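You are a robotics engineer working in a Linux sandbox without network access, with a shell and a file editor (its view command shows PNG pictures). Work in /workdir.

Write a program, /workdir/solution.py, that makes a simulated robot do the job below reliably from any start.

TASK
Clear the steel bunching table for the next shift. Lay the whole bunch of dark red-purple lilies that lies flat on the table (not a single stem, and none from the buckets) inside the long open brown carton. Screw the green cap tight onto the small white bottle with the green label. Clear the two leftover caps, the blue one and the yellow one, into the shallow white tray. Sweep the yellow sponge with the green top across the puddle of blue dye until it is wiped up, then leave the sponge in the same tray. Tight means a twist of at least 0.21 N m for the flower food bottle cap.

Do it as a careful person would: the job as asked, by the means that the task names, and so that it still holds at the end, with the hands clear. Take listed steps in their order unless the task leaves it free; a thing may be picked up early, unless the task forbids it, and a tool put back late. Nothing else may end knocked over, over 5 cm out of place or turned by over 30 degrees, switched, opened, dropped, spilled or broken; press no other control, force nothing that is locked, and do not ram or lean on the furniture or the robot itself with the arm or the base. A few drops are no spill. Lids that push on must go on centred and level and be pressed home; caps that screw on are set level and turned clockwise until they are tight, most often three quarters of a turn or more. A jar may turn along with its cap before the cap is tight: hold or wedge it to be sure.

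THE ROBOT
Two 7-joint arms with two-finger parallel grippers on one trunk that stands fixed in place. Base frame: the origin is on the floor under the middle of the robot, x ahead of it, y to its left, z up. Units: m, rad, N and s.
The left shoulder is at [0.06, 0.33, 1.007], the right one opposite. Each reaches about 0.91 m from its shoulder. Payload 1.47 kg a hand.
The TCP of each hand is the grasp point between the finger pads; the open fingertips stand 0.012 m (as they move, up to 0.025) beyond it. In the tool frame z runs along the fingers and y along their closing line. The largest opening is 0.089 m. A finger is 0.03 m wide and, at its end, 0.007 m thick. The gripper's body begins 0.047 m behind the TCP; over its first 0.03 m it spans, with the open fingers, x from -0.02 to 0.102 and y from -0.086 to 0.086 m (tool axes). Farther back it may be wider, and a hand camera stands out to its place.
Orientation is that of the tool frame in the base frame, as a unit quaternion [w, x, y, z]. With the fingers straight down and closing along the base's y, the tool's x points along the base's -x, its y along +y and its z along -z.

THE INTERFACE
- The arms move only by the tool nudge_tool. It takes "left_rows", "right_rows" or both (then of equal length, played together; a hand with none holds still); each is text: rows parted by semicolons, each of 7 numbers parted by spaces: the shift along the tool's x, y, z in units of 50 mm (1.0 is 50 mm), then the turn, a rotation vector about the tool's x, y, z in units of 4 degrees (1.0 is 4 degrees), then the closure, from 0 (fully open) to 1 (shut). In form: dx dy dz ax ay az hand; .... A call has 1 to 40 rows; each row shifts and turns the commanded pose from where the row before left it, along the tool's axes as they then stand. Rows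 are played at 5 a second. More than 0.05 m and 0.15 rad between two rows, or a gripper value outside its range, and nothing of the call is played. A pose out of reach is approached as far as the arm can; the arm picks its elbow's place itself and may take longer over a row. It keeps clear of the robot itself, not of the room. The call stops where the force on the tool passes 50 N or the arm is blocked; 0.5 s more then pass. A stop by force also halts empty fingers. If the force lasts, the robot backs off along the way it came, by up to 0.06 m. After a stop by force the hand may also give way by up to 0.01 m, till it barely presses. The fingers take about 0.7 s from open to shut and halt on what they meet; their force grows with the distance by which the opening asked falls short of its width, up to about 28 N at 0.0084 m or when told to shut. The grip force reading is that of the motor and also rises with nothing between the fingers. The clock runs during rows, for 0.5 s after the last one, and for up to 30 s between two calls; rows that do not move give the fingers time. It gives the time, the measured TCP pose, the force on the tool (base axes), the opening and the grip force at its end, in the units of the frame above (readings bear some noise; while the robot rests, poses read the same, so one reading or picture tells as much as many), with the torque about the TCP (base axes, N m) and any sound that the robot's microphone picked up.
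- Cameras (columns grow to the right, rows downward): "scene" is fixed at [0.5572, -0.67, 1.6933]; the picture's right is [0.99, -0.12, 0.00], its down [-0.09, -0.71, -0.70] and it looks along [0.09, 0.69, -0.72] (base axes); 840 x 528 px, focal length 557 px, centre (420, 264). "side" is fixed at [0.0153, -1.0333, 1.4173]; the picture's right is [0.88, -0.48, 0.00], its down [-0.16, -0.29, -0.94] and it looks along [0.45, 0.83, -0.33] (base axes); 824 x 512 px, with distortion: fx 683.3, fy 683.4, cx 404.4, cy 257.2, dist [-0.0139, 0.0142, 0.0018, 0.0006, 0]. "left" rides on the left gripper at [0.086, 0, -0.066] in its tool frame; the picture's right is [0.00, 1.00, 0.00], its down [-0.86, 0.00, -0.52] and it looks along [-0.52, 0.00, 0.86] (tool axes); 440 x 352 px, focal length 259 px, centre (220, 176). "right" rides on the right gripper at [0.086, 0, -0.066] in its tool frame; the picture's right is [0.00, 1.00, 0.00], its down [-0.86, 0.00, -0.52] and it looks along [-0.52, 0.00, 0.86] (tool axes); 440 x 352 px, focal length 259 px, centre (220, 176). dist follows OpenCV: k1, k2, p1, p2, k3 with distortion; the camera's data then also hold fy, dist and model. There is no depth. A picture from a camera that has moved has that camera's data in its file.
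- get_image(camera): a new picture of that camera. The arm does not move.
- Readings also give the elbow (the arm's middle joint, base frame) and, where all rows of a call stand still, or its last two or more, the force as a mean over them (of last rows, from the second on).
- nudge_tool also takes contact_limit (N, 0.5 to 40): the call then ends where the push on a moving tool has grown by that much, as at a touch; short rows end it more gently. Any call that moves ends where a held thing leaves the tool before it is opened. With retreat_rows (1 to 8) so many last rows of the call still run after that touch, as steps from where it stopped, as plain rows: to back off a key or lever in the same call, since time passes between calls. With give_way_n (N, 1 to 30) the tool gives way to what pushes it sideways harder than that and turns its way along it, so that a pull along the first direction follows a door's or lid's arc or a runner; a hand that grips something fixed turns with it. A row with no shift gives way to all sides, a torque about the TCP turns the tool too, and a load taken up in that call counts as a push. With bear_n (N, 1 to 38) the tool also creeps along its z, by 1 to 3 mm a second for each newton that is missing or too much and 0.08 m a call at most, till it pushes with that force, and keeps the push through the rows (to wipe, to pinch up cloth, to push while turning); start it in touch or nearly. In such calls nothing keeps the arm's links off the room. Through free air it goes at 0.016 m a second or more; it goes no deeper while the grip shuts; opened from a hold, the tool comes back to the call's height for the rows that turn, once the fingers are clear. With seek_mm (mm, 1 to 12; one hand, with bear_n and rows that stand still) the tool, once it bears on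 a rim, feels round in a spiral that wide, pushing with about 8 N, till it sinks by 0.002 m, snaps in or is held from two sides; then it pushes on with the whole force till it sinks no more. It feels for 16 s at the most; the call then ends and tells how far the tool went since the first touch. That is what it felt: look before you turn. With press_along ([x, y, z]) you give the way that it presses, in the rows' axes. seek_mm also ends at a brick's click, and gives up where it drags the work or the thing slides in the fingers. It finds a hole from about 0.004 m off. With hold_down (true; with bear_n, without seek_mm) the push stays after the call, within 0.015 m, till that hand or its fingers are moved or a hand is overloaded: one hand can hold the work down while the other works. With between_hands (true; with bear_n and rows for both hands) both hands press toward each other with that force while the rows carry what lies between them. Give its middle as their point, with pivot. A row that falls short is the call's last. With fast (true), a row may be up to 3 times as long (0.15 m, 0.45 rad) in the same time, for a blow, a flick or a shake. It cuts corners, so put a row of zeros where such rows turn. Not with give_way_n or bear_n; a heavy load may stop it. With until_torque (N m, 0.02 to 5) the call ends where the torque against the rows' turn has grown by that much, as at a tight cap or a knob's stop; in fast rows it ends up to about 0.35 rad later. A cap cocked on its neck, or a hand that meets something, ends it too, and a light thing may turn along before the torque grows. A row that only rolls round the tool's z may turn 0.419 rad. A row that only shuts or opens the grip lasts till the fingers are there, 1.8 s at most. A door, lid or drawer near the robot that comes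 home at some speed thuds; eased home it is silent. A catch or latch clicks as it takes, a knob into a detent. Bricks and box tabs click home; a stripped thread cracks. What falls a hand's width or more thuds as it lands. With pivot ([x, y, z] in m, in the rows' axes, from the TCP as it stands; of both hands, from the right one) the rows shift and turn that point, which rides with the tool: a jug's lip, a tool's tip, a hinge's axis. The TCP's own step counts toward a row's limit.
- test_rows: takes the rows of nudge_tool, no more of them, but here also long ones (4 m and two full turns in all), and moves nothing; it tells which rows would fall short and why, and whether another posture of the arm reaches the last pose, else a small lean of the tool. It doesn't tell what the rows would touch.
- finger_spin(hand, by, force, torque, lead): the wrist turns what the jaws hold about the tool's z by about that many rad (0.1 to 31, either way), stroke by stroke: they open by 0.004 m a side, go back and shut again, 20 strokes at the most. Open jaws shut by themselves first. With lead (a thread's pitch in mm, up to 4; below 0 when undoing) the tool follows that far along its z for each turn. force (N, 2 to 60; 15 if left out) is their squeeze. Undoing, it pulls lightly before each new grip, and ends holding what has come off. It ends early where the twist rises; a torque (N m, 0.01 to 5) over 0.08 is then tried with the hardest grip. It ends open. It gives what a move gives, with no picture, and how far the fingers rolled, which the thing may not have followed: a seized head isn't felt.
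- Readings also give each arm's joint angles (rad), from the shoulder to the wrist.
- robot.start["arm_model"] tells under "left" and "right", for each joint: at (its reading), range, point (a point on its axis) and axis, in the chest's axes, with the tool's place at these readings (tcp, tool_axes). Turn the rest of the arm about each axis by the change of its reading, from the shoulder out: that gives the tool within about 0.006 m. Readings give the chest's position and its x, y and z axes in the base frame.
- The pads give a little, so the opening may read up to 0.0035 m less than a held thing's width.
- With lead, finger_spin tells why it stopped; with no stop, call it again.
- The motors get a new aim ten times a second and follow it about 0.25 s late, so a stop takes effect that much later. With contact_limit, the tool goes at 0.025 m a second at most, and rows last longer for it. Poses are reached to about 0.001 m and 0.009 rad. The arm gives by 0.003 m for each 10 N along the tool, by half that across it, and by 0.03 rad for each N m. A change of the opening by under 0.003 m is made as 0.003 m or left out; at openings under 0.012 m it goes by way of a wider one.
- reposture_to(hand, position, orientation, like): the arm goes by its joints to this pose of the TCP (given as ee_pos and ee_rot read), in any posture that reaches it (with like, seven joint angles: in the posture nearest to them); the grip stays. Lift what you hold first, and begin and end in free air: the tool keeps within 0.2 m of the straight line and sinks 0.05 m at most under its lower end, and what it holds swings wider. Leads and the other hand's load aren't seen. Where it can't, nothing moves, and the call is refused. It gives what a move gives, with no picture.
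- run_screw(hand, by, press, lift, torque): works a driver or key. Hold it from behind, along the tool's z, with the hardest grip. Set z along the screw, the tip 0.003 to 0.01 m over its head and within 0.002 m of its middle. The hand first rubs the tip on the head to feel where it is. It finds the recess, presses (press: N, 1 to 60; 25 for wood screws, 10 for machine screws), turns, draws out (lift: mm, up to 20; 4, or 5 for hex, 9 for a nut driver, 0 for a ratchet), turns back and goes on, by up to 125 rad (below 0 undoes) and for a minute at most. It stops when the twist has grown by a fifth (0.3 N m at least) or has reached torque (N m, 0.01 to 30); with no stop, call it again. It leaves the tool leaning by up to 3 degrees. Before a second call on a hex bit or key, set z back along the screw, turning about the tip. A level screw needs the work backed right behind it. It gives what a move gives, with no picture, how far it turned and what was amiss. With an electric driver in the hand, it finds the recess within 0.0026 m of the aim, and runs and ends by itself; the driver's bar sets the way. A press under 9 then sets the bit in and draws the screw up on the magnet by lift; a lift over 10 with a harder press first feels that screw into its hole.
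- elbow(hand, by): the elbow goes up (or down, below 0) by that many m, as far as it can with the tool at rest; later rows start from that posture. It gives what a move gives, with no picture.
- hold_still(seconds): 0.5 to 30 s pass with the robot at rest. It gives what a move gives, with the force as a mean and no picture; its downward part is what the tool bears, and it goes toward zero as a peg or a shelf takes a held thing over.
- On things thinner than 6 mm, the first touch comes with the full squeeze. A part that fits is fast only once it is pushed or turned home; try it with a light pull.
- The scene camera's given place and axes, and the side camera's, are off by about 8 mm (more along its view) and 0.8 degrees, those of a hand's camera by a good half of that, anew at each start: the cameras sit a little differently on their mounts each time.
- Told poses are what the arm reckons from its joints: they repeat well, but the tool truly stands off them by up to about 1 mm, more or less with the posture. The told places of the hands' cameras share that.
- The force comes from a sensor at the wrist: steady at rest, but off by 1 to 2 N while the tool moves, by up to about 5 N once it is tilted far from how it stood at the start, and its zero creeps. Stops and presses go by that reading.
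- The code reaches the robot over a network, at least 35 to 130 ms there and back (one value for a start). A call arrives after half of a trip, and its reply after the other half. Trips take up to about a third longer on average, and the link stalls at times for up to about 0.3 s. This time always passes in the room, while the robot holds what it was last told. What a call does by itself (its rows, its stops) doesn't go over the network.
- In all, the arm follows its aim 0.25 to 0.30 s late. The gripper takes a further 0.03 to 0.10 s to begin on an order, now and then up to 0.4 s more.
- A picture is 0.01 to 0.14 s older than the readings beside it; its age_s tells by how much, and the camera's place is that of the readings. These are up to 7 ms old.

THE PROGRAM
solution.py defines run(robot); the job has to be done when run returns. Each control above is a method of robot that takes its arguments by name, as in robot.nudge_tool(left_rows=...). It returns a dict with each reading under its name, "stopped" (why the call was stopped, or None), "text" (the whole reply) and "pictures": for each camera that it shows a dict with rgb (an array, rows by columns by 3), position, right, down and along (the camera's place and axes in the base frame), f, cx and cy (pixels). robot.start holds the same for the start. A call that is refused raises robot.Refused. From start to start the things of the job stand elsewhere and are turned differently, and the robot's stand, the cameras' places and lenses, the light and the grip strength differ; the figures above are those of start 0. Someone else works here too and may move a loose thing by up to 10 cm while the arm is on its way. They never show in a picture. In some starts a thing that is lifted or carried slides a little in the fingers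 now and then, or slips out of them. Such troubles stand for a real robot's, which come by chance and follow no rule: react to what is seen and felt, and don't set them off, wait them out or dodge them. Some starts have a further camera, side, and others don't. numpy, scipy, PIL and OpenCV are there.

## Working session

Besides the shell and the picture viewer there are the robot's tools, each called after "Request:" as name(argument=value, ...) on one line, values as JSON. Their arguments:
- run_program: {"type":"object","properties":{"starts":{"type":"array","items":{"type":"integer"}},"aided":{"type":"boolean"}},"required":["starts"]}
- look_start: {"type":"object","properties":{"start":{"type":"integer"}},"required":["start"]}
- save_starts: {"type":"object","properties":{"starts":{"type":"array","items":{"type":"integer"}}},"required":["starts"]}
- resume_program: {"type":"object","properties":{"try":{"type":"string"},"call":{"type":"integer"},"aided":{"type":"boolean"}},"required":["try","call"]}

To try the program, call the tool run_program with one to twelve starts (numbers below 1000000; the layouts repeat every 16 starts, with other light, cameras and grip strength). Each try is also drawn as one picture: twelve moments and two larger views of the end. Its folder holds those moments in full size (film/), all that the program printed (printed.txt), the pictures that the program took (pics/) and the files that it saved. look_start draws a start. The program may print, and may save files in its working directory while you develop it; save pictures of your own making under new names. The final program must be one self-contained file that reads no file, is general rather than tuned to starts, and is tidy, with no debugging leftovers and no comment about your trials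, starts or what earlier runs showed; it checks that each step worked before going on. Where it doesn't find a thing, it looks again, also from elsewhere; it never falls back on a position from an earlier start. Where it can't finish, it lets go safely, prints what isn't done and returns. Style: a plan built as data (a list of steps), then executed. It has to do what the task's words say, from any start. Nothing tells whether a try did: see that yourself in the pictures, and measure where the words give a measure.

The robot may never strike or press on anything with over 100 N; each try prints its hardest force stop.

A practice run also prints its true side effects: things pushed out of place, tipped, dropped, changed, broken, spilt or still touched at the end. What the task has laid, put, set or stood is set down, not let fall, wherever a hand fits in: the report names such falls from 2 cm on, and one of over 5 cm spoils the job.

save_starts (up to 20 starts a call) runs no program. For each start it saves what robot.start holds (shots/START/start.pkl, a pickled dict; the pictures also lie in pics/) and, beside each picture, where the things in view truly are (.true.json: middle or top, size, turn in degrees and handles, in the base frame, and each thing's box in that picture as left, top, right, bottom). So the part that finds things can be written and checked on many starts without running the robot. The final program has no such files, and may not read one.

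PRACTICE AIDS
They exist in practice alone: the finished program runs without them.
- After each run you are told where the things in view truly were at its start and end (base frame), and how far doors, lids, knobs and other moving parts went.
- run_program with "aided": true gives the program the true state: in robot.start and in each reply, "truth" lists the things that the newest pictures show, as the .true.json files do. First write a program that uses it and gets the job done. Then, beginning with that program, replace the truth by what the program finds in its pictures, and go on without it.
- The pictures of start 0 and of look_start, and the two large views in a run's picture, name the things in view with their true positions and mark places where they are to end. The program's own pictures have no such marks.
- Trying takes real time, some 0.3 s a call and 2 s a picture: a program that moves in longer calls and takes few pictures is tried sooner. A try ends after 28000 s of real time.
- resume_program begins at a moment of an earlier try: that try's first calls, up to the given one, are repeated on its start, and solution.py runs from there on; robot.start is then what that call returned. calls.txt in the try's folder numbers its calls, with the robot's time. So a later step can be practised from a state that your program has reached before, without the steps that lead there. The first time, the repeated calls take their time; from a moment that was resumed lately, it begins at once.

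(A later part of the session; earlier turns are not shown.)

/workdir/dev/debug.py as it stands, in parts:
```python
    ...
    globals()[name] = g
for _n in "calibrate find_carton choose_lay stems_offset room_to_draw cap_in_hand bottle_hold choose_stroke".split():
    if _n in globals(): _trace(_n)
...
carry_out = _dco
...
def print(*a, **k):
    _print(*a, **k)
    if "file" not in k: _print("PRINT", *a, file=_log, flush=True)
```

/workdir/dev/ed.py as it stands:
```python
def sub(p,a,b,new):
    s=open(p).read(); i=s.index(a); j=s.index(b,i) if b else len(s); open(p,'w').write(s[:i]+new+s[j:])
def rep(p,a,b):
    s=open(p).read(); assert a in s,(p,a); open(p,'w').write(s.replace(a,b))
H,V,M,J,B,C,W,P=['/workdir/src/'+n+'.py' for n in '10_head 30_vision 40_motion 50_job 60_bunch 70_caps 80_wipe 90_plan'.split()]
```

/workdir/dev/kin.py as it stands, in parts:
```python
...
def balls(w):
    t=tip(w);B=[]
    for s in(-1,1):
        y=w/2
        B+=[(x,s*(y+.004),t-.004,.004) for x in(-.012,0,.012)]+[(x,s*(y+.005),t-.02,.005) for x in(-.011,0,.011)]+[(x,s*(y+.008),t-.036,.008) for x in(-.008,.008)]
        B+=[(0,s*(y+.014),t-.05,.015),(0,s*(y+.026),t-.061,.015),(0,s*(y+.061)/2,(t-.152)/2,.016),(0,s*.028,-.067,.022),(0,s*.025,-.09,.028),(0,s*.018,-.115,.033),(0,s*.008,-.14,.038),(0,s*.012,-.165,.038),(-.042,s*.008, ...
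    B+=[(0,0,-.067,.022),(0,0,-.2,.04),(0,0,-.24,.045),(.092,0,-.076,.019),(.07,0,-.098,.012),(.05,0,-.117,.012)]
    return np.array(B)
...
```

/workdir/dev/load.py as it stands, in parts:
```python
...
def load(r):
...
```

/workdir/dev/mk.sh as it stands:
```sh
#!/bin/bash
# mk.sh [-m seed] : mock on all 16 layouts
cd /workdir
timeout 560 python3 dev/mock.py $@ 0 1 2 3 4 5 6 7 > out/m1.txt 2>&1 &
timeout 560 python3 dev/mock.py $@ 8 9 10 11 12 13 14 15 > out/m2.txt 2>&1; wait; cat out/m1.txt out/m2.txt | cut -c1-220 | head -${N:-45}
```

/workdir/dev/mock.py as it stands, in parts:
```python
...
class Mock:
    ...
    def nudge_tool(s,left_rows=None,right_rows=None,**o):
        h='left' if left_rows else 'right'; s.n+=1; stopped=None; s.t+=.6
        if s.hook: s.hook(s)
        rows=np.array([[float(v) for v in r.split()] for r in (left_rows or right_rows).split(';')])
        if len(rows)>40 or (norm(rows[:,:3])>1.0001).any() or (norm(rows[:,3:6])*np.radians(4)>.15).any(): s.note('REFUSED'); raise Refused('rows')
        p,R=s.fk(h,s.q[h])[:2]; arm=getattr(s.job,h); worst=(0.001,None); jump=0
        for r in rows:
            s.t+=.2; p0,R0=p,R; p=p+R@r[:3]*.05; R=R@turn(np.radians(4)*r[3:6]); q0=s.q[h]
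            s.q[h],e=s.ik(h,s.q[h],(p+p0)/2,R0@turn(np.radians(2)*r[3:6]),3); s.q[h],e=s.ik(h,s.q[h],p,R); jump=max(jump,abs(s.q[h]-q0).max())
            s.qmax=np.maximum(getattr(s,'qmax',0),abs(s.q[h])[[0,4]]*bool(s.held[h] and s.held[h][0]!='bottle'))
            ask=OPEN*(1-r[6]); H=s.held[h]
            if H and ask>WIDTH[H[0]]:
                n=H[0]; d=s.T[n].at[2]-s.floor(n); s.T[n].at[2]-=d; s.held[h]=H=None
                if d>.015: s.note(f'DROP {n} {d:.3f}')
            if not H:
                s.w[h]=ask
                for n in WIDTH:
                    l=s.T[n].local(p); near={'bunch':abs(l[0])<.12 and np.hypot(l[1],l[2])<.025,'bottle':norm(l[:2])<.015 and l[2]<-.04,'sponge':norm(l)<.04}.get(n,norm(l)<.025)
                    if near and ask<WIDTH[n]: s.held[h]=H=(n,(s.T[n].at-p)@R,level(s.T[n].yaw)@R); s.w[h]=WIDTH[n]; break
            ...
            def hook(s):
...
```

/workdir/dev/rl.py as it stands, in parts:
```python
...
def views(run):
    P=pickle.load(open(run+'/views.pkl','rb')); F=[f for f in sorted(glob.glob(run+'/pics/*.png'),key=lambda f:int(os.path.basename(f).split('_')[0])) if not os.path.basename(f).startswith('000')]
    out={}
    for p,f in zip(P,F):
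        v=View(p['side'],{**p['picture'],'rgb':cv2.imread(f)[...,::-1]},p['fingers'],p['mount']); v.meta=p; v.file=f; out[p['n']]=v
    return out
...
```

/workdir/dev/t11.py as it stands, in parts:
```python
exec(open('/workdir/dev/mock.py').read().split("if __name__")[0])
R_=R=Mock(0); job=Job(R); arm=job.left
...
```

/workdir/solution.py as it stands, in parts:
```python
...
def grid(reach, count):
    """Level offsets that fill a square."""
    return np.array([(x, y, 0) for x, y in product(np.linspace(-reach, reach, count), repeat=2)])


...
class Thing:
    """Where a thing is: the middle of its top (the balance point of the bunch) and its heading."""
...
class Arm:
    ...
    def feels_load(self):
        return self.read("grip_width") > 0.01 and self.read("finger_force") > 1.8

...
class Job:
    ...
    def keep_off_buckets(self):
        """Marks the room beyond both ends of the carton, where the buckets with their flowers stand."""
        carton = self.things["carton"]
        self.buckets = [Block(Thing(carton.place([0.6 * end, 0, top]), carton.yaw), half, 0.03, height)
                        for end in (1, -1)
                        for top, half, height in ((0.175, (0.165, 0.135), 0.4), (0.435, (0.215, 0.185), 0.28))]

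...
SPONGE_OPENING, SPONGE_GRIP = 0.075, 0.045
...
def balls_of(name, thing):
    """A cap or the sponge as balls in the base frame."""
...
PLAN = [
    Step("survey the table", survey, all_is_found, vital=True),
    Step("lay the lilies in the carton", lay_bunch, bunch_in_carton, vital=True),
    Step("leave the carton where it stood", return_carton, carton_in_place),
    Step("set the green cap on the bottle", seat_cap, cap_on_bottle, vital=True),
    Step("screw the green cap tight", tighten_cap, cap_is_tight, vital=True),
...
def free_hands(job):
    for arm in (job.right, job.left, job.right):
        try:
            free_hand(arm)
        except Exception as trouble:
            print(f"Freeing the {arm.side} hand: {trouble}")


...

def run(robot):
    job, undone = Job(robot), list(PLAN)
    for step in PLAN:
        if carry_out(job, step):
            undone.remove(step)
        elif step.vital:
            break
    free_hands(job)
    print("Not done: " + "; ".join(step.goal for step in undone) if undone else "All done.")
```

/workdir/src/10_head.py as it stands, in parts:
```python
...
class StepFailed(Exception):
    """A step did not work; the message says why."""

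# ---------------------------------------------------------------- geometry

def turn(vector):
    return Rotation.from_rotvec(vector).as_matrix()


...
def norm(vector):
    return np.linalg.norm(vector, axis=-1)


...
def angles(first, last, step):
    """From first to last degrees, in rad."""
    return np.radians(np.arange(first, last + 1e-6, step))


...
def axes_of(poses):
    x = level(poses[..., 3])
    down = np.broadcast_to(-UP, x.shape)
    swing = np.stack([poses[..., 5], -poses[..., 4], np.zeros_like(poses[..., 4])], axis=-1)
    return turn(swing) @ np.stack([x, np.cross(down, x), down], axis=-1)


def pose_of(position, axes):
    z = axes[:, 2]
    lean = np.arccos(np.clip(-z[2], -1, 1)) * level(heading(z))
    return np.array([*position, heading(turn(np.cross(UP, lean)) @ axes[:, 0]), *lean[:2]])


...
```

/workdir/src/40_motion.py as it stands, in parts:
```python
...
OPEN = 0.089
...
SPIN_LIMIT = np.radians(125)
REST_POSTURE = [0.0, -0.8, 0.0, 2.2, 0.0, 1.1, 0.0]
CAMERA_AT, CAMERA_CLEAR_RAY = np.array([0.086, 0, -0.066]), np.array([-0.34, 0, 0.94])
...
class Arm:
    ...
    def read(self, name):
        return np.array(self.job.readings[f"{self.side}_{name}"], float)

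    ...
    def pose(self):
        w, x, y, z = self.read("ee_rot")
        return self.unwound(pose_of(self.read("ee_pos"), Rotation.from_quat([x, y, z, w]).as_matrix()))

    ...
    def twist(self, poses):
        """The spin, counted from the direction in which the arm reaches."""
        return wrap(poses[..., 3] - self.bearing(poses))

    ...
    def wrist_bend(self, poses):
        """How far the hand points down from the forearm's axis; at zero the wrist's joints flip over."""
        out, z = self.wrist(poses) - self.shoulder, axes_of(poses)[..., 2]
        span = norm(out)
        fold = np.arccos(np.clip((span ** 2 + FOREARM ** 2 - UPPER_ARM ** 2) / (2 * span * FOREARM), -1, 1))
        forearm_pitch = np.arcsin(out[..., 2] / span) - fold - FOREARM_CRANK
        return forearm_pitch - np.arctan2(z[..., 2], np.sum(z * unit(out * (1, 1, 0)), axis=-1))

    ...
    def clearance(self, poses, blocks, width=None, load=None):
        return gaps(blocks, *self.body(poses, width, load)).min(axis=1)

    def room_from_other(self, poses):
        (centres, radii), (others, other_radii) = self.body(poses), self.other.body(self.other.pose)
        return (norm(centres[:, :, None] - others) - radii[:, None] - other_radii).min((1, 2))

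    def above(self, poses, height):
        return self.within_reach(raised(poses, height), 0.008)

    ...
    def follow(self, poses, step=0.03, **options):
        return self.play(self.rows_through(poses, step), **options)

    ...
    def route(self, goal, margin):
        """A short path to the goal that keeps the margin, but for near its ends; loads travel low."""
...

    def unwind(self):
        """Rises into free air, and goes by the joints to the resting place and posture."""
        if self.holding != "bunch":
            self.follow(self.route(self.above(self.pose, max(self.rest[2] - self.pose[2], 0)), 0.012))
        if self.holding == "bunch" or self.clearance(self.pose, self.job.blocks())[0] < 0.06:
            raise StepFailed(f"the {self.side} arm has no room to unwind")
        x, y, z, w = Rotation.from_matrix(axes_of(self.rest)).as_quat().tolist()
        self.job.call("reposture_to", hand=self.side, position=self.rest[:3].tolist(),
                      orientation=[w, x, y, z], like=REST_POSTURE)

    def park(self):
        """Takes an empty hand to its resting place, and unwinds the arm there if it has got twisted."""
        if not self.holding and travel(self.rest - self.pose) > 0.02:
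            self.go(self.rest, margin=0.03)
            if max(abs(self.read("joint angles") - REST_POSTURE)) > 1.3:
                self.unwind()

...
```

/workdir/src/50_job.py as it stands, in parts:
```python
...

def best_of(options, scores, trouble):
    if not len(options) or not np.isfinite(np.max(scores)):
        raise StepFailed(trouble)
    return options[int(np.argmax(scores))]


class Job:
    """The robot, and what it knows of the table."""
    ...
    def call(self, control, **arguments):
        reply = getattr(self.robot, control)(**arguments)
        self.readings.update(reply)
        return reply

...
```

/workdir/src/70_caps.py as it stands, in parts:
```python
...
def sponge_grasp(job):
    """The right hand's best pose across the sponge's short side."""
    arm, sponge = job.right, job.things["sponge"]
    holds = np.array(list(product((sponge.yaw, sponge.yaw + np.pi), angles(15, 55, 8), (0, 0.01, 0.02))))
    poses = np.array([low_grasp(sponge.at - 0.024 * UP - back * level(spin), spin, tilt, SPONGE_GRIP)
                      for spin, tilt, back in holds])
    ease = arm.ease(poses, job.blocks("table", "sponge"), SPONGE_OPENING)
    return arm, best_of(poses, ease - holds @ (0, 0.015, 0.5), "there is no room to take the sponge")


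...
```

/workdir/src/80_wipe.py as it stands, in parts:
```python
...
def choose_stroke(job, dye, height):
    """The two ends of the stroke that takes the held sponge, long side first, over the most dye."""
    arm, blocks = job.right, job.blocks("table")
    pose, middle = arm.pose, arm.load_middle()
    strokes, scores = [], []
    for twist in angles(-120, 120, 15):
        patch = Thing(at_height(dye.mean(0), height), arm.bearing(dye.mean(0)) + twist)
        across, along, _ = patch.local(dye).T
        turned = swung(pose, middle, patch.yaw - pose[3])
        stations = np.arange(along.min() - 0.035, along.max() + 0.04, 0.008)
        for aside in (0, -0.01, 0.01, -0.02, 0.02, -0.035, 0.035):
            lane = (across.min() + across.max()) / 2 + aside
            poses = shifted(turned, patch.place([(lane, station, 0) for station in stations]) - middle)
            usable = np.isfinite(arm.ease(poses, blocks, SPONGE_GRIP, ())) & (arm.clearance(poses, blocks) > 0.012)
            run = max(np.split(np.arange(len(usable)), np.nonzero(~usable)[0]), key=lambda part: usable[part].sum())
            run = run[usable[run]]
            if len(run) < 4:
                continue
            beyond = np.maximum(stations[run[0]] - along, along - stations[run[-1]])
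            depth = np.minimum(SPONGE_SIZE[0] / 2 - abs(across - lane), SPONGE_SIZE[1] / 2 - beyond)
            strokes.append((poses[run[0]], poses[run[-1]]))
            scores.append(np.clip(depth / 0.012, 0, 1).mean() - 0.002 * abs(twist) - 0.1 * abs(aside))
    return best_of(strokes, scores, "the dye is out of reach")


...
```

```bash
cd /workdir; cp bak/solution_019.py solution.py; f=runs/021_start370438/log.txt; n=$(grep -n '===== wipe' $f | head -1 | cut -d: -f1); sed -n "$((n+10)),$((n+62))p" $f | sed 's/ F \[.* w / w /; s/wipe_dye>//; s/ t[0-9.]* / /' | cut -c1-420
```

```text
#280 take_sponge>take>go right n1 {'hand': 'right', 'by': 0.2} p [ 0.52  -0.108  1.218  0.004  0.662 -0.001] sl0.167 w 0.089 0.0 q [0.2, -0.3, 0.3, 1.9, -0.3, 1.0, 0.6] el [0.02, -0.32, 1.3]  {'right hand out of reach, approached as far as the arm can': 'row 1'}
#282 take_sponge>take>go>move right n14  p [ 0.52  -0.128  1.116  0.869  0.303  0.438] sl0.208 w 0.0749 0.2 q [0.4, -0.2, -0.1, 2.0, 0.4, 0.9, -0.7] el [0.04, -0.34, 1.3]  
#284 take_sponge>take>go>move right n13  p [ 0.521 -0.119  0.954  1.566 -0.001  0.814] sl0.247 w 0.0749 0.0 q [0.4, 0.1, -0.3, 2.1, 1.0, 1.1, -2.0] el [0.14, -0.31, 1.29]  
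#285 LOOK right
    saw | sponge [ 0.5194 -0.1101] 90
#286 take_sponge>take right n3 {'contact_limit': 3} p [ 0.519 -0.118  0.894  1.565  0.003  0.824] sl0.262 w 0.0749 0.1 q [0.4, 0.2, -0.3, 2.2, 1.1, 1.0, -2.2] el [0.16, -0.3, 1.28]  
#287 take_sponge>take>grip right n2  p [ 0.52  -0.119  0.896  1.571  0.01   0.822] sl0.263 w 0.0474 6.5 q [0.4, 0.2, -0.3, 2.2, 1.1, 1.0, -2.2] el [0.16, -0.3, 1.28]  
#288 take_sponge>take>move right n2  p [ 0.519 -0.119  0.909  1.571  0.007  0.822] sl0.261 w 0.0467 5.8 q [0.4, 0.2, -0.3, 2.2, 1.1, 1.0, -2.1] el [0.15, -0.3, 1.29]  
    choose_stroke -> (array([0.569 , 0.0054, 0.8958, 0.3793, 0.7665, 0.2977]), array([0.5216, 0.1243, 0.8958, 0.3793, 0.7665, 0.2977])) 0.5s
#290 go>move right n11  p [ 0.519 -0.09   0.919  1.191  0.328  0.604] sl0.312 w 0.0467 5.1 q [0.6, 0.0, -0.1, 2.4, 1.1, 0.4, -1.7] el [0.11, -0.31, 1.3]  
#292 go>move right n11  p [ 0.525 -0.056  0.926  0.8    0.641  0.38 ] sl0.329 w 0.0467 5.5 q [0.7, 0.1, -0.0, 2.4, 1.1, -0.1, -1.2] el [0.11, -0.28, 1.3]  
#294 go>move right n10  p [0.568 0.005 0.911 0.38  0.765 0.296] sl0.268 w 0.0467 5.0 q [1.2, 0.4, -0.5, 2.2, 0.9, -0.2, -0.5] el [0.13, -0.2, 1.26]  
#295 lower right n1 {'contact_limit': 4.5} p [0.569 0.005 0.901 0.382 0.764 0.297] sl0.268 w 0.0467 5.4 q [1.1, 0.4, -0.4, 2.2, 0.9, -0.3, -0.5] el [0.14, -0.2, 1.26]  
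#296 lower right n10 {'contact_limit': 3} p [0.569 0.005 0.897 0.382 0.764 0.297] sl0.268 w 0.0467 6.5 q [1.1, 0.4, -0.3, 2.2, 0.9, -0.3, -0.5] el [0.15, -0.2, 1.26] STOP touch {'stopped in row 6 (right hand)': "the force on the tool changed by as much as was asked; the commanded pose now lies on the row's line, as far along as the tool got"}
#297 wipe_dye right n22 {'bear_n': 5, 'press_along': [-0.7326554156206571, -0.006483676244430594, 0.6805688825564093]} p [0.569 0.008 0.894 0.382 0.771 0.302] sl0.268 w 0.0474 6.6 q [1.0, 0.4, -0.3, 2.2, 0.8, -0.3, -0.4] el [0.15, -0.2, 1.26]  
#298 move right n2  p [0.569 0.003 0.908 0.379 0.759 0.298] sl0.269 w 0.0467 5.0 q [1.2, 0.4, -0.4, 2.2, 0.9, -0.2, -0.5] el [0.14, -0.2, 1.26]  
#299 bring_over_tray>go right n1 {'hand': 'right', 'by': 0.2} p [0.569 0.003 0.908 0.377 0.76  0.296] sl0.269 w 0.0467 4.7 q [1.2, 0.4, -0.4, 2.2, 0.9, -0.2, -0.5] el [0.14, -0.2, 1.26]  {'right hand out of reach, approached as far as the arm can': 'row 1'}
#301 bring_over_tray>go>move right n10  p [ 0.49  -0.11   0.952  0.741  0.692  0.354] sl0.384 w 0.0467 5.0 q [1.5, -0.2, -0.8, 2.4, 1.8, -0.3, -2.0] el [0.1, -0.34, 1.3]  
#302 bring_over_tray>go right n1 {'hand': 'right', 'by': 0.2} p [ 0.49  -0.11   0.951  0.741  0.692  0.354] sl0.384 w 0.0467 4.8 q [1.5, -0.2, -0.8, 2.4, 1.8, -0.3, -2.0] el [0.1, -0.34, 1.3]  {'right hand out of reach, approached as far as the arm can': 'row 1'}
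#304 bring_over_tray>go>move right n10  p [ 0.524 -0.189  0.946  1.08   0.406  0.599] sl0.331 w 0.0467 5.4 q [2.1, -1.3, -1.2, 2.1, 1.8, -1.0, -3.1] el [0.25, -0.54, 1.1]  
#305 bring_over_tray>go right n1 {'hand': 'right', 'by': 0.2} p [ 0.525 -0.189  0.947  1.079  0.41   0.598] sl0.331 w 0.0467 5.1 q [2.1, -1.3, -1.2, 2.1, 1.8, -1.0, -3.1] el [0.25, -0.54, 1.1]  {'right hand out of reach, approached as far as the arm can': 'row 1'}
#306 STOP test {'stopped': None, 'text': 'right hand would fall short: row 2, 3, 4, 5, 6, 7, 8, 9 (row 2: joint 7 at its end (1 is at the shoulder); short by 0.01 m and 0.052 rad; another posture of the arm reaches the last pose)', 'right hand would fall short': 'row 2, 3, 4, 5, 6, 7, 8, 9 (row 2: joint 7 at its end (1 is at the shoulder); short by 0.01 m and 0.052 rad; another posture of the arm reaches the last pos
#307 bring_over_tray>go>unwind right n16  p [ 0.524 -0.189  1.14   1.079  0.41   0.598] sl0.234 w 0.0467 5.3 q [2.5, -1.3, -0.7, 1.6, 1.7, -1.7, -3.1] el [0.31, -0.46, 1.11]  {'right hand out of reach, approached as far as the arm can': 'row 12 (row 12: joint 6, 7 at its end (1 is at the shoulder); short by 0.009 m and 0.0 rad)'}
PRINT To wipe up the dye: it found no way there; nothing moved
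#308 free_hands>free_hand>go right n1 {'hand': 'right', 'by': 0.2} p [ 0.524 -0.189  1.14   1.079  0.411  0.596] sl0.235 w 0.0467 5.3 q [2.5, -1.3, -0.7, 1.6, 1.7, -1.7, -3.1] el [0.31, -0.46, 1.11]  {'right hand out of reach, approached as far as the arm can': 'row 1'}
#309 STOP test {'stopped': None, 'text': 'right hand would fall short: row 3, 4, 5, 6, 7, 8, 9, 10 (row 3: joint 6, 7 at its end (1 is at the shoulder); short by 0.011 m and 0.035 rad; another posture of the arm reaches the last pose)', 'right hand would fall short': 'row 3, 4, 5, 6, 7, 8, 9, 10 (row 3: joint 6, 7 at its end (1 is at the shoulder); short by 0.011 m and 0.035 rad; another posture of the arm reaches th
#310 free_hands>free_hand>go>unwind right n5  p [ 0.522 -0.188  1.149  1.07   0.418  0.602] sl0.232 w 0.0467 5.2 q [2.6, -1.3, -0.7, 1.6, 1.7, -1.7, -3.1] el [0.31, -0.45, 1.12]  {'right hand out of reach, approached as far as the arm can': 'row 1 (row 1: joint 6, 7 at its end (1 is at the shoulder); short by 0.007 m and 0.0 rad)'}
PRINT Freeing the right hand: it found no way there; nothing moved
#311 free_hands>free_hand>go right n1 {'hand': 'right', 'by': 0.2} p [ 0.522 -0.188  1.148  1.07   0.418  0.602] sl0.232 w 0.0467 5.4 q [2.6, -1.3, -0.7, 1.6, 1.7, -1.7, -3.1] el [0.31, -0.45, 1.12]  {'right hand out of reach, approached as far as the arm can': 'row 1'}
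#312 STOP test {'stopped': None, 'text': 'right hand would fall short: row 1, 2, 3, 4, 5, 6, 7, 8, 9, 10 (row 1: joint 6, 7 at its end (1 is at the shoulder); short by 0.005 m and 0.017 rad; another posture of the arm reaches the last pose)', 'right hand would fall short': 'row 1, 2, 3, 4, 5, 6, 7, 8, 9, 10 (row 1: joint 6, 7 at its end (1 is at the shoulder); short by 0.005 m and 0.017 rad; another posture of the ar
#313 free_hands>free_hand>go>unwind right n4  p [ 0.521 -0.188  1.156  1.07   0.418  0.602] sl0.227 w 0.0467 5.4 q [2.6, -1.3, -0.7, 1.5, 1.8, -1.7, -3.1] el [0.31, -0.45, 1.12]  {'right hand out of reach, approached as far as the arm can': 'row 1 (row 1: joint 6, 7 at its end (1 is at the shoulder); short by 0.009 m and 0.0 rad)'}
PRINT Freeing the right hand: it found no way there; nothing moved
PRINT To wipe up the dye: not done yet
    choose_stroke -> (array([0.5732, 0.0001, 0.8965, 0.3793, 0.7061, 0.1976]), array([0.5229, 0.1265, 0.8965, 0.3793, 0.7061, 0.1976])) 0.6s
#314 go right n1 {'hand': 'right', 'by': 0.2} p [ 0.521 -0.188  1.156  1.07   0.418  0.602] sl0.227 w 0.0467 5.4 q [2.6, -1.3, -0.7, 1.5, 1.8, -1.7, -3.1] el [0.31, -0.45, 1.12]  {'right hand out of reach, approached as far as the arm can': 'row 1'}
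#316 go>move right n12  p [ 0.478 -0.108  0.972  0.535  0.565  0.433] sl0.372 w 0.0467 4.9 q [2.3, -1.1, -1.2, 2.3, 1.5, -1.1, -1.9] el [0.27, -0.48, 1.15]  
#317 go right n1 {'hand': 'right', 'by': 0.2} p [ 0.479 -0.108  0.972  0.536  0.568  0.434] sl0.372 w 0.0467 5.4 q [1.9, -0.3, -1.2, 2.2, 2.4, -0.4, -2.5] el [0.13, -0.39, 1.29]  {'right hand out of reach, approached as far as the arm can': 'row 1'}
#319 go>move right n11  p [ 0.574 -0.     0.91   0.377  0.705  0.191] sl0.251 w 0.0467 5.1 q [3.1, -0.9, -1.9, 1.8, 1.4, -1.1, -1.7] el [0.3, -0.3, 1.18]  
#320 lower right n1 {'contact_limit': 4.5} p [0.572 0.001 0.902 0.377 0.705 0.201] sl0.253 w 0.0467 5.0 q [3.1, -0.9, -1.9, 1.8, 1.4, -1.1, -1.6] el [0.3, -0.3, 1.17]  
#321 lower right n10 {'contact_limit': 3} p [0.572 0.    0.898 0.375 0.711 0.204] sl0.255 w 0.0474 5.8 q [3.1, -0.9, -1.9, 1.8, 1.4, -1.0, -1.6] el [0.3, -0.3, 1.17] STOP touch {'stopped in row 7 (right hand)': "the force on the tool changed by as much as was asked; the commanded pose now lies on the row's line, as far along as the tool got"}
#322 wipe_dye right n24 {'bear_n': 5, 'press_along': [-0.6654958384257029, -0.07106780735741537, 0.7430105354538925]} p [0.566 0.017 0.897 0.38  0.71  0.197] sl0.248 w 0.0474 5.9 q [3.1, -1.1, -1.8, 1.8, 1.3, -1.2, -1.7] el [0.33, -0.3, 1.14]  {'right hand out of reach, approached as far as the arm can': 'row 2 (row 2: joint 1 at its end (1 is at the shoulder); short by 0.003 m and 0.0 rad)'}
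#323 move right n3  p [0.573 0.002 0.911 0.381 0.703 0.198] sl0.251 w 0.0467 4.7 q [3.0, -1.2, -1.6, 1.8, 1.2, -1.4, -1.8] el [0.34, -0.32, 1.11]  
#324 bring_over_tray>go right n1 {'hand': 'right', 'by': 0.2} p [0.572 0.002 0.91  0.381 0.703 0.198] sl0.251 w 0.0467 5.1 q [3.1, -0.9, -1.8, 1.8, 1.4, -1.1, -1.7] el [0.31, -0.3, 1.17]  {'right hand out of reach, approached as far as the arm can': 'row 1'}
#326 bring_over_tray>go>move right n12  p [ 0.494 -0.067  0.939  0.77   0.548  0.378] sl0.342 w 0.0467 5.3 q [2.5, -0.9, -1.4, 2.2, 1.6, -0.9, -2.1] el [0.26, -0.42, 1.21]  
#327 bring_over_tray>go right n1 {'hand': 'right', 'by': 0.2} p [ 0.495 -0.066  0.939  0.77   0.55   0.379] sl0.342 w 0.0467 5.3 q [2.6, -0.2, -1.9, 2.1, 2.5, -0.4, -2.7] el [0.16, -0.33, 1.29]  {'right hand out of reach, approached as far as the arm can': 'row 1'}
#329 bring_over_tray>go>move right n12  p [ 0.491 -0.121  0.943  1.131  0.193  0.699] sl0.316 w 0.0467 4.9 q [2.3, -1.4, -1.2, 2.0, 2.0, -1.1, -3.1] el [0.29, -0.51, 1.08]  
#330 bring_over_tray>go right n1 {'hand': 'right', 'by': 0.2} p [ 0.491 -0.121  0.943  1.127  0.195  0.696] sl0.316 w 0.0467 4.8 q [2.3, -1.4, -1.2, 2.0, 2.0, -1.1, -3.1] el [0.29, -0.51, 1.08]  {'right hand out of reach, approached as far as the arm can': 'row 1'}
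#331 STOP test {'stopped': None, 'text': 'right hand would fall short: row 3, 4, 5, 6, 7, 8, 9, 11 (row 3: joint 7 at its end (1 is at the shoulder); short by 0.014 m and 0.052 rad; another posture of the arm reaches the last pose)', 'right hand would fall short': 'row 3, 4, 5, 6, 7, 8, 9, 11 (row 3: joint 7 at its end (1 is at the shoulder); short by 0.014 m and 0.052 rad; another posture of the arm reaches the last
#332 bring_over_tray>go>unwind right n16  p [ 0.491 -0.12   1.176  1.127  0.194  0.695] sl0.193 w 0.0467 5.3 q [2.7, -1.2, -0.8, 1.3, 1.9, -1.7, -3.1] el [0.31, -0.4, 1.15]  {'right hand out of reach, approached as far as the arm can': 'row 14 (row 14: joint 6, 7 at its end (1 is at the shoulder); short by 0.006 m and 0.0 rad)'}
PRINT To wipe up the dye: it found no way there; nothing moved
#333 free_hands>free_hand>go right n1 {'hand': 'right', 'by': 0.2} p [ 0.49  -0.12   1.177  1.127  0.195  0.694] sl0.193 w 0.0467 4.8 q [2.7, -1.2, -0.8, 1.3, 1.9, -1.7, -3.1] el [0.31, -0.4, 1.15]  {'right hand out of reach, approached as far as the arm can': 'row 1'}
#335 free_hands>free_hand>go>move right n10  p [ 0.492 -0.119  1.016  1.165  0.179  0.714] sl0.286 w 0.0467 5.3 q [2.5, -1.5, -1.0, 1.8, 1.9, -1.4, -3.0] el [0.31, -0.48, 1.06]  
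#336 free_hands>free_hand>go right n1 {'hand': 'right', 'by': 0.2} p [ 0.492 -0.12   1.016  1.165  0.179  0.714] sl0.285 w 0.0467 5.4 q [2.4, -1.4, -1.0, 1.8, 1.9, -1.3, -3.1] el [0.31, -0.48, 1.07]  {'right hand out of reach, approached as far as the arm can': 'row 1'}
```

```bash
cd /workdir; cat > dev/t20.py <<'E'
exec(open('/workdir/dev/rl.py').read().split("if __name__")[0])
import re,types
job=Job(types.SimpleNamespace(start=pickle.load(open('shots/0/start.pkl','rb'))))
for r in sorted(sum([glob.glob('runs/'+a+'*') for a in sys.argv[1:]],[])):
    R=[]
    for l in open(r+'/log.txt'):
        m=re.match(r'#(\d+) t\S+ (\S+) (left|right) .* p \[([^]]*)\].* q (\[[^]]*\])',l)
        if m:
            p=np.array(m[4].split(),float); q=eval(m[5]); R.append((int(m[1]),m[2][:22],m[3],p,q,float(getattr(job,m[3]).wrist_bend(p))))
    R=[x for x in R if x[0]>20 and x[0]<(304 if '021' in r else 9999)]
    a=min(R,key=lambda x:x[5]); b=max(R,key=lambda x:abs(x[4][4]))
    print(r[5:].ljust(16),int(r.split('start')[1])%16,'bend %.2f'%a[5],a[0],a[1],a[2][0],'tilt %.2f'%norm(a[3][4:]),a[4][4:6],'| max q5',b[0],b[1],b[4],'%.2f'%b[5])
E
python3 dev/t20.py 015 016 021
```

```text
015_start1008    0 bend -0.46 147 tighten_cap>hold_bottl l tilt 1.14 [2.0, 0.4] | max q5 147 tighten_cap>hold_bottl [0.3, 0.3, 0.3, 2.0, 2.0, 0.4, 0.9] -0.46
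015_start1012    4 bend -0.49 341 stow_sponge>put_in_tra r tilt 0.95 [0.9, -0.5] | max q5 351 locate>look_from>go>mo [1.1, 0.1, -0.9, 1.3, 3.1, -1.2, -2.9] 0.92
015_start1019    11 bend -0.09 212 tighten_cap>release_bo l tilt 1.14 [-1.8, 0.8] | max q5 185 tighten_cap>hold_bottl [0.4, 0.8, 0.6, 1.3, -1.8, 0.8, -1.4] -0.08
015_start52341   5 bend -0.46 152 tighten_cap>hold_bottl l tilt 1.14 [2.0, 0.3] | max q5 152 tighten_cap>hold_bottl [0.2, 0.3, 0.4, 2.0, 2.0, 0.3, 0.8] -0.46
016_start1010    2 bend -0.39 179 tighten_cap>hold_bottl l tilt 1.14 [1.9, 0.3] | max q5 179 tighten_cap>hold_bottl [0.2, 0.4, 0.5, 1.8, 1.9, 0.3, 0.9] -0.39
016_start1015    7 bend -0.50 156 tighten_cap>shift_bott l tilt 1.14 [2.1, 0.3] | max q5 150 tighten_cap>hold_bottl [0.1, 0.4, 0.5, 1.8, 2.1, 0.3, 0.7] -0.50
016_start1023    15 bend -0.33 194 tighten_cap>release_bo l tilt 1.14 [1.7, 0.1] | max q5 167 tighten_cap>hold_bottl [0.1, 0.6, 0.6, 1.6, 1.7, 0.1, 1.0] -0.32
016_start123459  3 bend -0.35 169 tighten_cap>release_bo l tilt 1.13 [1.8, 0.3] | max q5 148 tighten_cap>hold_bottl [0.3, 0.5, 0.4, 1.7, 1.8, 0.2, 1.0] -0.35
016_start2000    0 bend -0.45 156 tighten_cap>hold_bottl l tilt 1.13 [2.0, 0.2] | max q5 152 tighten_cap>hold_bottl [0.1, 0.3, 0.5, 2.0, 2.0, 0.3, 0.8] -0.45
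016_start250014  14 bend -0.48 165 tighten_cap>hold_bottl l tilt 1.14 [2.0, 0.4] | max q5 167 tighten_cap>hold_bottl [0.2, 0.4, 0.5, 1.8, 2.1, 0.3, 0.7] -0.47
016_start3004    12 bend -0.49 161 tighten_cap>hold_bottl l tilt 1.14 [2.0, 0.4] | max q5 163 tighten_cap>hold_bottl [0.2, 0.5, 0.5, 1.8, 2.1, 0.3, 0.7] -0.48
016_start400006  6 bend -0.48 278 tighten_cap>release_bo l tilt 1.14 [2.1, 0.2] | max q5 260 tighten_cap>hold_bottl [0.2, 0.5, 0.5, 1.8, 2.1, 0.2, 0.7] -0.47
016_start654328  8 bend -0.38 147 tighten_cap>hold_bottl l tilt 1.14 [1.8, 0.2] | max q5 147 tighten_cap>hold_bottl [0.1, 0.5, 0.6, 1.7, 1.8, 0.2, 0.9] -0.38
016_start77777   1 bend -0.35 152 tighten_cap>hold_bottl l tilt 1.14 [1.7, 0.1] | max q5 174 cap_is_tight>cap_on_bo [0.4, 0.5, 0.3, 1.7, 1.8, 0.3, 1.0] -0.34
016_start88893   13 bend -0.48 160 tighten_cap>hold_bottl l tilt 1.14 [2.1, 0.3] | max q5 160 tighten_cap>hold_bottl [0.3, 0.4, 0.4, 1.8, 2.1, 0.3, 0.8] -0.48
016_start999993  9 bend -0.45 144 tighten_cap>hold_bottl l tilt 1.14 [2.0, 0.3] | max q5 144 tighten_cap>hold_bottl [-0.0, 0.3, 0.6, 1.9, 2.0, 0.3, 0.8] -0.45
021_start370438  6 bend -0.48 149 tighten_cap>hold_bottl l tilt 1.14 [2.0, 0.4] | max q5 151 tighten_cap>hold_bottl [0.3, 0.4, 0.3, 1.8, 2.1, 0.3, 0.8] -0.47
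```

```bash
cd /workdir; sed -i "s/R=\[x for x in R if x\[0\]>20/R=[x for x in R if x[2]=='right' and x[0]>20/" dev/t20.py; python3 dev/t20.py 016 021 | cut -c1-170; f=runs/021_start370438/log.txt; grep -n reposture runs/018_start131972/calls.txt; tail -25 dev/mock.py
```

```text
016_start1010    2 bend 0.17 52 survey>look_from>go>mo r tilt 0.79 [-0.2, 0.2] | max q5 148 take_cap>take>go>move [0.1, 0.9, 0.9, 1.1, -1.1, 1.2, 1.3] 0.94
016_start1015    7 bend 0.17 52 survey>look_from>go r tilt 0.79 [-0.2, 0.2] | max q5 243 take_cap>take>go>move [0.2, 0.4, 0.6, 1.5, -0.7, 0.9, 0.8] 0.75
016_start1023    15 bend 0.21 228 clear_cap>put_in_tray> r tilt 0.65 [-0.2, 0.2] | max q5 78 look_from>park>go>move [0.8, -1.1, -0.5, 2.2, -0.7, 1.3, 0.3] 1.12
016_start123459  3 bend 0.38 115 take_cap>take>go>move r tilt 0.64 [-1.2, 0.8] | max q5 115 take_cap>take>go>move [-0.3, 0.5, 1.0, 1.8, -1.2, 0.8, 1.2] 0.38
016_start2000    0 bend 0.16 50 survey>look_from>go>mo r tilt 0.79 [-0.1, 0.2] | max q5 289 wipe_dye>take_sponge>t [-0.1, 0.1, 0.7, 2.3, -0.9, 0.6, 1.5] 0.35
016_start250014  14 bend 0.15 54 survey>look_from>go r tilt 0.79 [0.1, 0.2] | max q5 233 put_in_tray>bring_over [0.8, 0.2, -0.6, 2.0, -0.6, 0.8, 1.6] 0.74
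016_start3004    12 bend -0.05 312 wipe_dye r tilt 0.68 [-0.3, -0.0] | max q5 316 wipe_dye>bring_over_tr [1.6, -0.5, -1.1, 2.6, -1.4, 0.4, 1.2] -0.01
016_start400006  6 bend -0.42 2710 wipe_dye>lower r tilt 0.96 [1.0, -0.5] | max q5 2623 wipe_dye>lower [0.6, 0.3, -0.1, 2.1, 1.6, 0.7, -2.2] -0.11
016_start654328  8 bend 0.07 208 put_in_tray>bring_over r tilt 0.63 [0.4, 0.1] | max q5 218 locate>look_from>go>mo [-1.0, -0.4, 0.8, 2.1, 0.7, 0.9, -0.9] 0.74
016_start77777   1 bend 0.39 205 put_in_tray>bring_over r tilt 0.49 [-0.2, 0.4] | max q5 213 put_in_tray>bring_over [-0.2, 0.3, 0.4, 1.9, -0.8, 0.9, 1.7] 0.75
016_start88893   13 bend 0.17 57 survey>look_from>go r tilt 0.79 [-0.2, 0.2] | max q5 78 survey>look_from>go>mo [0.7, -0.3, -0.1, 1.9, -0.5, 1.0, 0.7] 0.97
016_start999993  9 bend 0.34 314 stow_sponge>put_in_tra r tilt 0.40 [-0.0, 0.3] | max q5 252 put_in_tray>bring_over [-2.4, -0.4, 2.2, 1.9, 0.9, 1.1, -1.7] 0.82
021_start370438  6 bend -0.29 297 wipe_dye r tilt 0.83 [0.8, -0.3] | max q5 301 wipe_dye>bring_over_tr [1.5, -0.2, -0.8, 2.4, 1.8, -0.3, -2.0] -0.14
377:377 583.4 s reposture_to
                if 'hold_bottle' in names or 'seat_cap' in names and 'take' not in names and seed%2: cur='bottle'
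                if 'bring_over_tray' in names: cur='tray'
                held={v[0]:h for h,v in s.held.items() if v}
                if seed>=200:
                    for n in held:
                        if n in todo:
                            todo[n]-=1
                            if todo[n]<=0:
                                del todo[n]; s.held[held[n]]=None; s.T[n].at=s.T[n].at+rng.normal(size=3)*.012; s.T[n].at[2]=s.floor(n); s.note(f'SLIP {n} {s.T[n].at}')
                elif cur in todo and cur not in held and 'go' in names and (todo.pop(cur) or 1):
                    d=shove(s,cur,rng); s.note(f'MOVED {cur} {d}')
                    for n in CAPS:
                        if d is not None and (cur=='bottle' and s.T[n].at[2]>1 or cur=='tray' and .878<s.T[n].at[2]<.882) and n not in held: s.T[n].at=s.T[n].at+[*d,0]
            R.hook=hook
        else:
          for n in rng.choice(['bunch','bottle','sponge','tray',*CAPS],3,replace=False): moved+=f' {n}{shove(R,str(n),rng)}'
    import builtins; print=lambda *a:(R.notes.append(f'#{R.n} PRINT '+' '.join(map(str,a))) if isinstance(a[0],str) else builtins.print(*a))
    try: run(R)
    except Exception: R.notes.append(traceback.format_exc())
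    print=builtins.print
    print(f'== {start}/{seed}{moved} calls {R.n} pics {R.pics} elb {getattr(R,"elbows",0)} rep {getattr(R,"reps",0)} t {R.t:.0f} cpu {time.time()-t:.0f} qmax {R.qmax.round(1)} dye {len(R.dye)} high {[float(v) for v in R.high.values()]}',*['\n    '+n for n in R.notes if 'All done' not in n][:14],flush=True); return R
if __name__=='__main__':
    a=sys.argv[1:]; v='-v' in a; a=[x for x in a if x!='-v']; seed=None
    if a[0]=='-m': seed=int(a[1]); a=a[2:]
    for s in a: trial(int(s),seed,v)
```

```bash
cd /workdir; cat > /tmp/e.py <<'E'
exec(open('/workdir/dev/ed.py').read())
sub(M,'    def unwind(self):','    def park(self):','''    def pose_for(self, joints):
        """The tool's pose at these joint angles."""
        start = self.job.robot.start
        model = {key: np.array(start["arm_model"][self.side][key])
                 for key in ("at", "point", "axis", "tcp", "tool_axes")}
        position, axes = model["tcp"], model["tool_axes"].T
        swings = turn(model["axis"] * (joints - model["at"])[:, None])
        for point, swing in zip(model["point"][::-1], swings[::-1]):
            position, axes = point + swing @ (position - point), swing @ axes
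        return pose_of(position + start["chest position"], axes)

    def postures_to_rest(self):
        """Joint angles, a short step apart, that lead through free air to the resting posture."""
        joints, random, blocks = self.read("joint angles"), self.job.random, self.job.blocks()
        vias = joints + (REST_POSTURE - joints) * random.uniform(0, 1, (200, 7))
        ways = [np.vstack([np.linspace(joints, via, 10)[1:], np.linspace(via, REST_POSTURE, 10)[1:]]) for via in vias]

        def score(way):
            poses = np.array([self.pose_for(posture) for posture in way])
            room = min(self.clearance(poses, blocks).min(), self.room_from_other(poses).min(), 0.12)
            return room - 0.2 * norm(poses[:, :3] - self.rest[:3]).max() if room > 0.04 else -np.inf

        return best_of(ways, [score(way) for way in ways], f"the {self.side} arm has no room to unwind")[2::3]

    def reposture(self, pose, joints):
        x, y, z, w = Rotation.from_matrix(axes_of(pose)).as_quat().tolist()
        self.job.call("reposture_to", hand=self.side, position=pose[:3].tolist(),
                      orientation=[w, x, y, z], like=joints.tolist())

    def unwind(self):
        """Rises into free air, and goes by the joints to the resting place and posture, in steps if need be."""
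        if self.holding != "bunch" and self.pose[2] < self.rest[2] - 0.01:
            self.follow(self.route(self.above(self.pose, self.rest[2] - self.pose[2]), 0.012))
        if self.holding == "bunch" or self.clearance(self.pose, self.job.blocks())[0] < 0.06:
            raise StepFailed(f"the {self.side} arm has no room to unwind")
        for in_steps in (False, True, True, True):
            with suppress(self.job.robot.Refused):
                for joints in self.postures_to_rest() if in_steps else ():
                    self.reposture(self.pose_for(joints), joints)
                self.reposture(self.rest, REST_POSTURE)
                return
        raise StepFailed(f"the {self.side} arm finds no way to unwind")

''')
rep(M if 'REST_POSTURE = ' in open(M).read() else H,'REST_POSTURE = [0.0, -0.8, 0.0, 2.2, 0.0, 1.1, 0.0]','REST_POSTURE = np.array([0.0, -0.8, 0.0, 2.2, 0.0, 1.1, 0.0])')
b='''def best_of(options, scores, trouble):
    if not len(options) or not np.isfinite(np.max(scores)):
        raise StepFailed(trouble)
    return options[int(np.argmax(scores))]


'''
rep(J,b,'')
rep(H,'# ---------------------------------------------------------------- geometry',b+'# ---------------------------------------------------------------- geometry')
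rep(C,'holds @ (0, 0.015, 0.5)','holds @ (0, 0.03, 0.5)')
rep(W,'''            scores.append(np.clip(depth / 0.012, 0, 1).mean() - 0.002 * abs(twist) - 0.1 * abs(aside))
''','''            comfort = 0.5 * min(arm.wrist_bend(poses[run]).min(), 0.25) - 0.004 * abs(twist - arm.twist(pose) / 2)
            scores.append(np.clip(depth / 0.012, 0, 1).mean() + comfort - 0.1 * abs(aside))
''')
p='/workdir/dev/mock.py'
rep(p,"            ask=OPEN*(1-r[6]); H=s.held[h]","            if h=='right' and s.n>20: s.bend=min(getattr(s,'bend',9),round(float(arm.wrist_bend(pose_of(p,R))),2))\n            ask=OPEN*(1-r[6]); H=s.held[h]")
rep(p,"        if s.hook: s.hook(s)\n","        if s.hook: s.hook(s)\n        s.wipes=getattr(s,'wipes',0)+('bear_n' in o)\n")
rep(p,"dye {len(R.dye)}","dye {len(R.dye)} wipes {R.wipes} bend {R.bend}")
E
python3 /tmp/e.py; N=60 dev/mk.sh | cut -c1-160
```

```text
== 0/None calls 334 pics 42 elb 29 rep 0 t 362 cpu 11 qmax [0.7 1.2] dye 0 wipes 1 bend 0.17 high [0.18, 0.19, 0.0, 0.05, 0.07, 0.06]
== 1/None calls 333 pics 42 elb 37 rep 0 t 360 cpu 13 qmax [1.  0.9] dye 0 wipes 1 bend 0.15 high [0.17, 0.19, 0.0, 0.07, 0.05, 0.05]
== 2/None calls 363 pics 44 elb 27 rep 0 t 397 cpu 16 qmax [1.  1.1] dye 0 wipes 1 bend 0.18 high [0.18, 0.19, 0.0, 0.06, 0.06, 0.05]
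== 3/None calls 338 pics 42 elb 34 rep 0 t 371 cpu 12 qmax [0.7 0.8] dye 0 wipes 1 bend 0.15 high [0.18, 0.19, 0.0, 0.05, 0.06, 0.05]
== 4/None calls 351 pics 44 elb 22 rep 0 t 392 cpu 12 qmax [0.9 1.1] dye 0 wipes 1 bend 0.2 high [0.18, 0.19, 0.01, 0.06, 0.05, 0.05]
== 5/None calls 340 pics 42 elb 31 rep 0 t 367 cpu 16 qmax [1.  0.7] dye 0 wipes 1 bend 0.15 high [0.18, 0.19, 0.0, 0.08, 0.06, 0.05]
== 6/None calls 331 pics 42 elb 30 rep 0 t 365 cpu 27 qmax [0.9 0.9] dye 0 wipes 1 bend 0.15 high [0.17, 0.19, 0.0, 0.07, 0.14, 0.05]
== 7/None calls 330 pics 42 elb 23 rep 0 t 361 cpu 13 qmax [0.7 1.2] dye 0 wipes 1 bend 0.17 high [0.17, 0.19, 0.0, 0.07, 0.06, 0.05]
== 8/None calls 334 pics 42 elb 26 rep 0 t 366 cpu 12 qmax [0.9 0.5] dye 0 wipes 1 bend 0.15 high [0.18, 0.19, 0.01, 0.06, 0.05, 0.05]
== 9/None calls 342 pics 42 elb 31 rep 0 t 374 cpu 16 qmax [1.2 0.9] dye 0 wipes 1 bend 0.15 high [0.18, 0.19, 0.0, 0.05, 0.05, 0.05]
== 10/None calls 330 pics 42 elb 32 rep 0 t 359 cpu 12 qmax [0.6 0.6] dye 0 wipes 1 bend 0.17 high [0.18, 0.19, 0.0, 0.06, 0.06, 0.07]
== 11/None calls 368 pics 44 elb 34 rep 0 t 406 cpu 13 qmax [0.6 0.6] dye 0 wipes 1 bend 0.16 high [0.23, 0.19, 0.01, 0.05, 0.05, 0.05] 
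    #122 lay_bunch>lower_bunch>lower: HIT carton -0.001
== 12/None calls 323 pics 42 elb 26 rep 0 t 352 cpu 14 qmax [0.9 1. ] dye 0 wipes 1 bend 0.15 high [0.17, 0.19, 0.0, 0.05, 0.05, 0.05]
== 13/None calls 344 pics 42 elb 33 rep 0 t 374 cpu 16 qmax [0.7 1.1] dye 0 wipes 1 bend 0.07 high [0.18, 0.19, 0.0, 0.05, 0.07, 0.06]
== 14/None calls 337 pics 42 elb 27 rep 1 t 368 cpu 15 qmax [2.4 1. ] dye 0 wipes 1 bend 0.15 high [0.18, 0.19, 0.0, 0.08, 0.05, 0.05]
== 15/None calls 365 pics 44 elb 35 rep 0 t 399 cpu 13 qmax [1.2 0.7] dye 0 wipes 1 bend 0.13 high [0.18, 0.19, 0.01, 0.06, 0.05, 0.05]
```

```bash
cd /workdir; sed -n 305,308p runs/021_start370438/calls.txt; python3 - <<'E'
import pickle,re
P=pickle.load(open('runs/021_start370438/views.pkl','rb'))
m={p['side']:p['mount'].tolist() for p in P}; tb=P[-1]['table']
l=[x for x in open('runs/021_start370438/log.txt') if 'find_carton' in x][-1]
c=re.search(r'Thing\(.*\)',l).group(0).replace('array','np.array')
open('dev/e8.py','w').write(f'''
def run(robot):
    job = Job(robot); job.table={float(tb)}; job.left.mount=np.array({m['left']}); job.right.mount=np.array({m['right']})
    job.calibrated=job.bottle_capped=job.cap_tight=True; t=job.table
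    T=lambda x,y,z,yaw=0: Thing(np.array([x,y,t+z]),np.radians(yaw))
    job.things={{"carton":{c},"tray":T(.589,-.252,.035),"bottle":T(.608,-.099,.168),"sponge":T(.5194,-.110,.032,90),"yellow cap":T(.64,-.276,.02),"blue cap":T(.642,-.223,.02)}}
    job.keep_off_buckets(); arm=job.right; arm.asked_width=SPONGE_GRIP
    pose=np.array([.52,-.119,.896,1.571,.01,.822]); balls=balls_of("sponge",job.things["sponge"])
    arm.holding,arm.taken_at,arm.taken_from="sponge",pose,job.things["sponge"]; arm.load=np.column_stack([(balls[:, :3] - pose[:3]) @ axes_of(pose), balls[:, 3]])
    print(arm.pose, arm.pose_for(arm.read("joint angles")), arm.pose_for(REST_POSTURE), job.left.pose, job.left.pose_for(job.left.read("joint angles")), job.left.pose_for(REST_POSTURE))
    arm.unwind(); print("unwound", arm.read("joint angles"), arm.feels_load())
    job.dye=np.array([.55,.06,t])+grid(.03,9)*[1,1.8,1]
    for step in PLAN[7:]: print(step.goal, carry_out(job, step))
    free_hands(job)
''')
E
cat src/*.py dev/debug.py dev/e8.py > solution.py
```

```text
305 489.6 s elbow
306 489.7 s test_rows
307 492.9 s nudge_tool
308 494.2 s elbow
```

Request:
resume_program(try="021_start370438", call=307)

```text
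start 370438: the program ran to its end; ended at 591 s after 65 calls; force stops 0; side effects: none; picture: runs/022_start370438/film.png
truly, at the start (base frame, m): alstroemeria bunch middle [0.549, 0.423, 0.9], turned -88.0 degrees; open bouquet carton middle [0.85, -0.05, 0.922], turned -90.0 degrees; flower food bottle middle [0.609, -0.099, 0.944], turned 83.0 degrees; blue dye bottle cap middle [0.67, 0.19, 0.868], turned -90.0 degrees; ornament tray middle [0.589, -0.252, 0.877], turned 1.0 degrees; buffer bottle cap middle [0.67, 0.09, 0.868], turned -90.0 degrees; sponge middle [0.52, -0.11, 0.876]
truly, at the end (base frame, m): alstroemeria bunch middle [0.85, -0.005, 0.907], turned -101.0 degrees; open bouquet carton middle [0.85, -0.05, 0.922], turned -90.0 degrees; flower food bottle middle [0.608, -0.099, 0.944], turned 78.0 degrees; blue dye bottle cap middle [0.642, -0.223, 0.872], turned -70.0 degrees; ornament tray middle [0.589, -0.252, 0.877], turned 1.0 degrees; buffer bottle cap middle [0.64, -0.276, 0.872], turned 146.0 degrees; sponge middle [0.56, -0.252, 0.88]; daisy bunch middle [0.72, -0.499, 1.137], turned 135.0 degrees; chrysanthemum bunch middle [0.72, 0.392, 1.137], turned -135.0 degrees; chrysanthemum bunch middle [0.72, 0.551, 1.137], turned 135.0 degrees; daisy bunch middle [0.72, -0.658, 1.137], turned -135.0 degrees
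[ 0.5235 -0.1892  1.1404  1.0786  0.4096  0.598 ] [ 0.523  -0.1887  1.1402  1.0811  0.4093  0.5969] [ 0.4193 -0.3299  1.2311  0.0001  0.6415  0.    ] [ 0.3998  0.4503  1.2164 -0.      0.6618 -0.002 ] [ 0.3998  0.4497  1.2163 -0.0002  0.6628 -0.0019] [ 0.4192  0.3299  1.2311 -0.      0.6417  0.    ]
unwound [-0.014 -0.843 -0.271  2.241 -0.045  1.079 -0.253] True
wipe up the dye True
leave the sponge in the tray True
```

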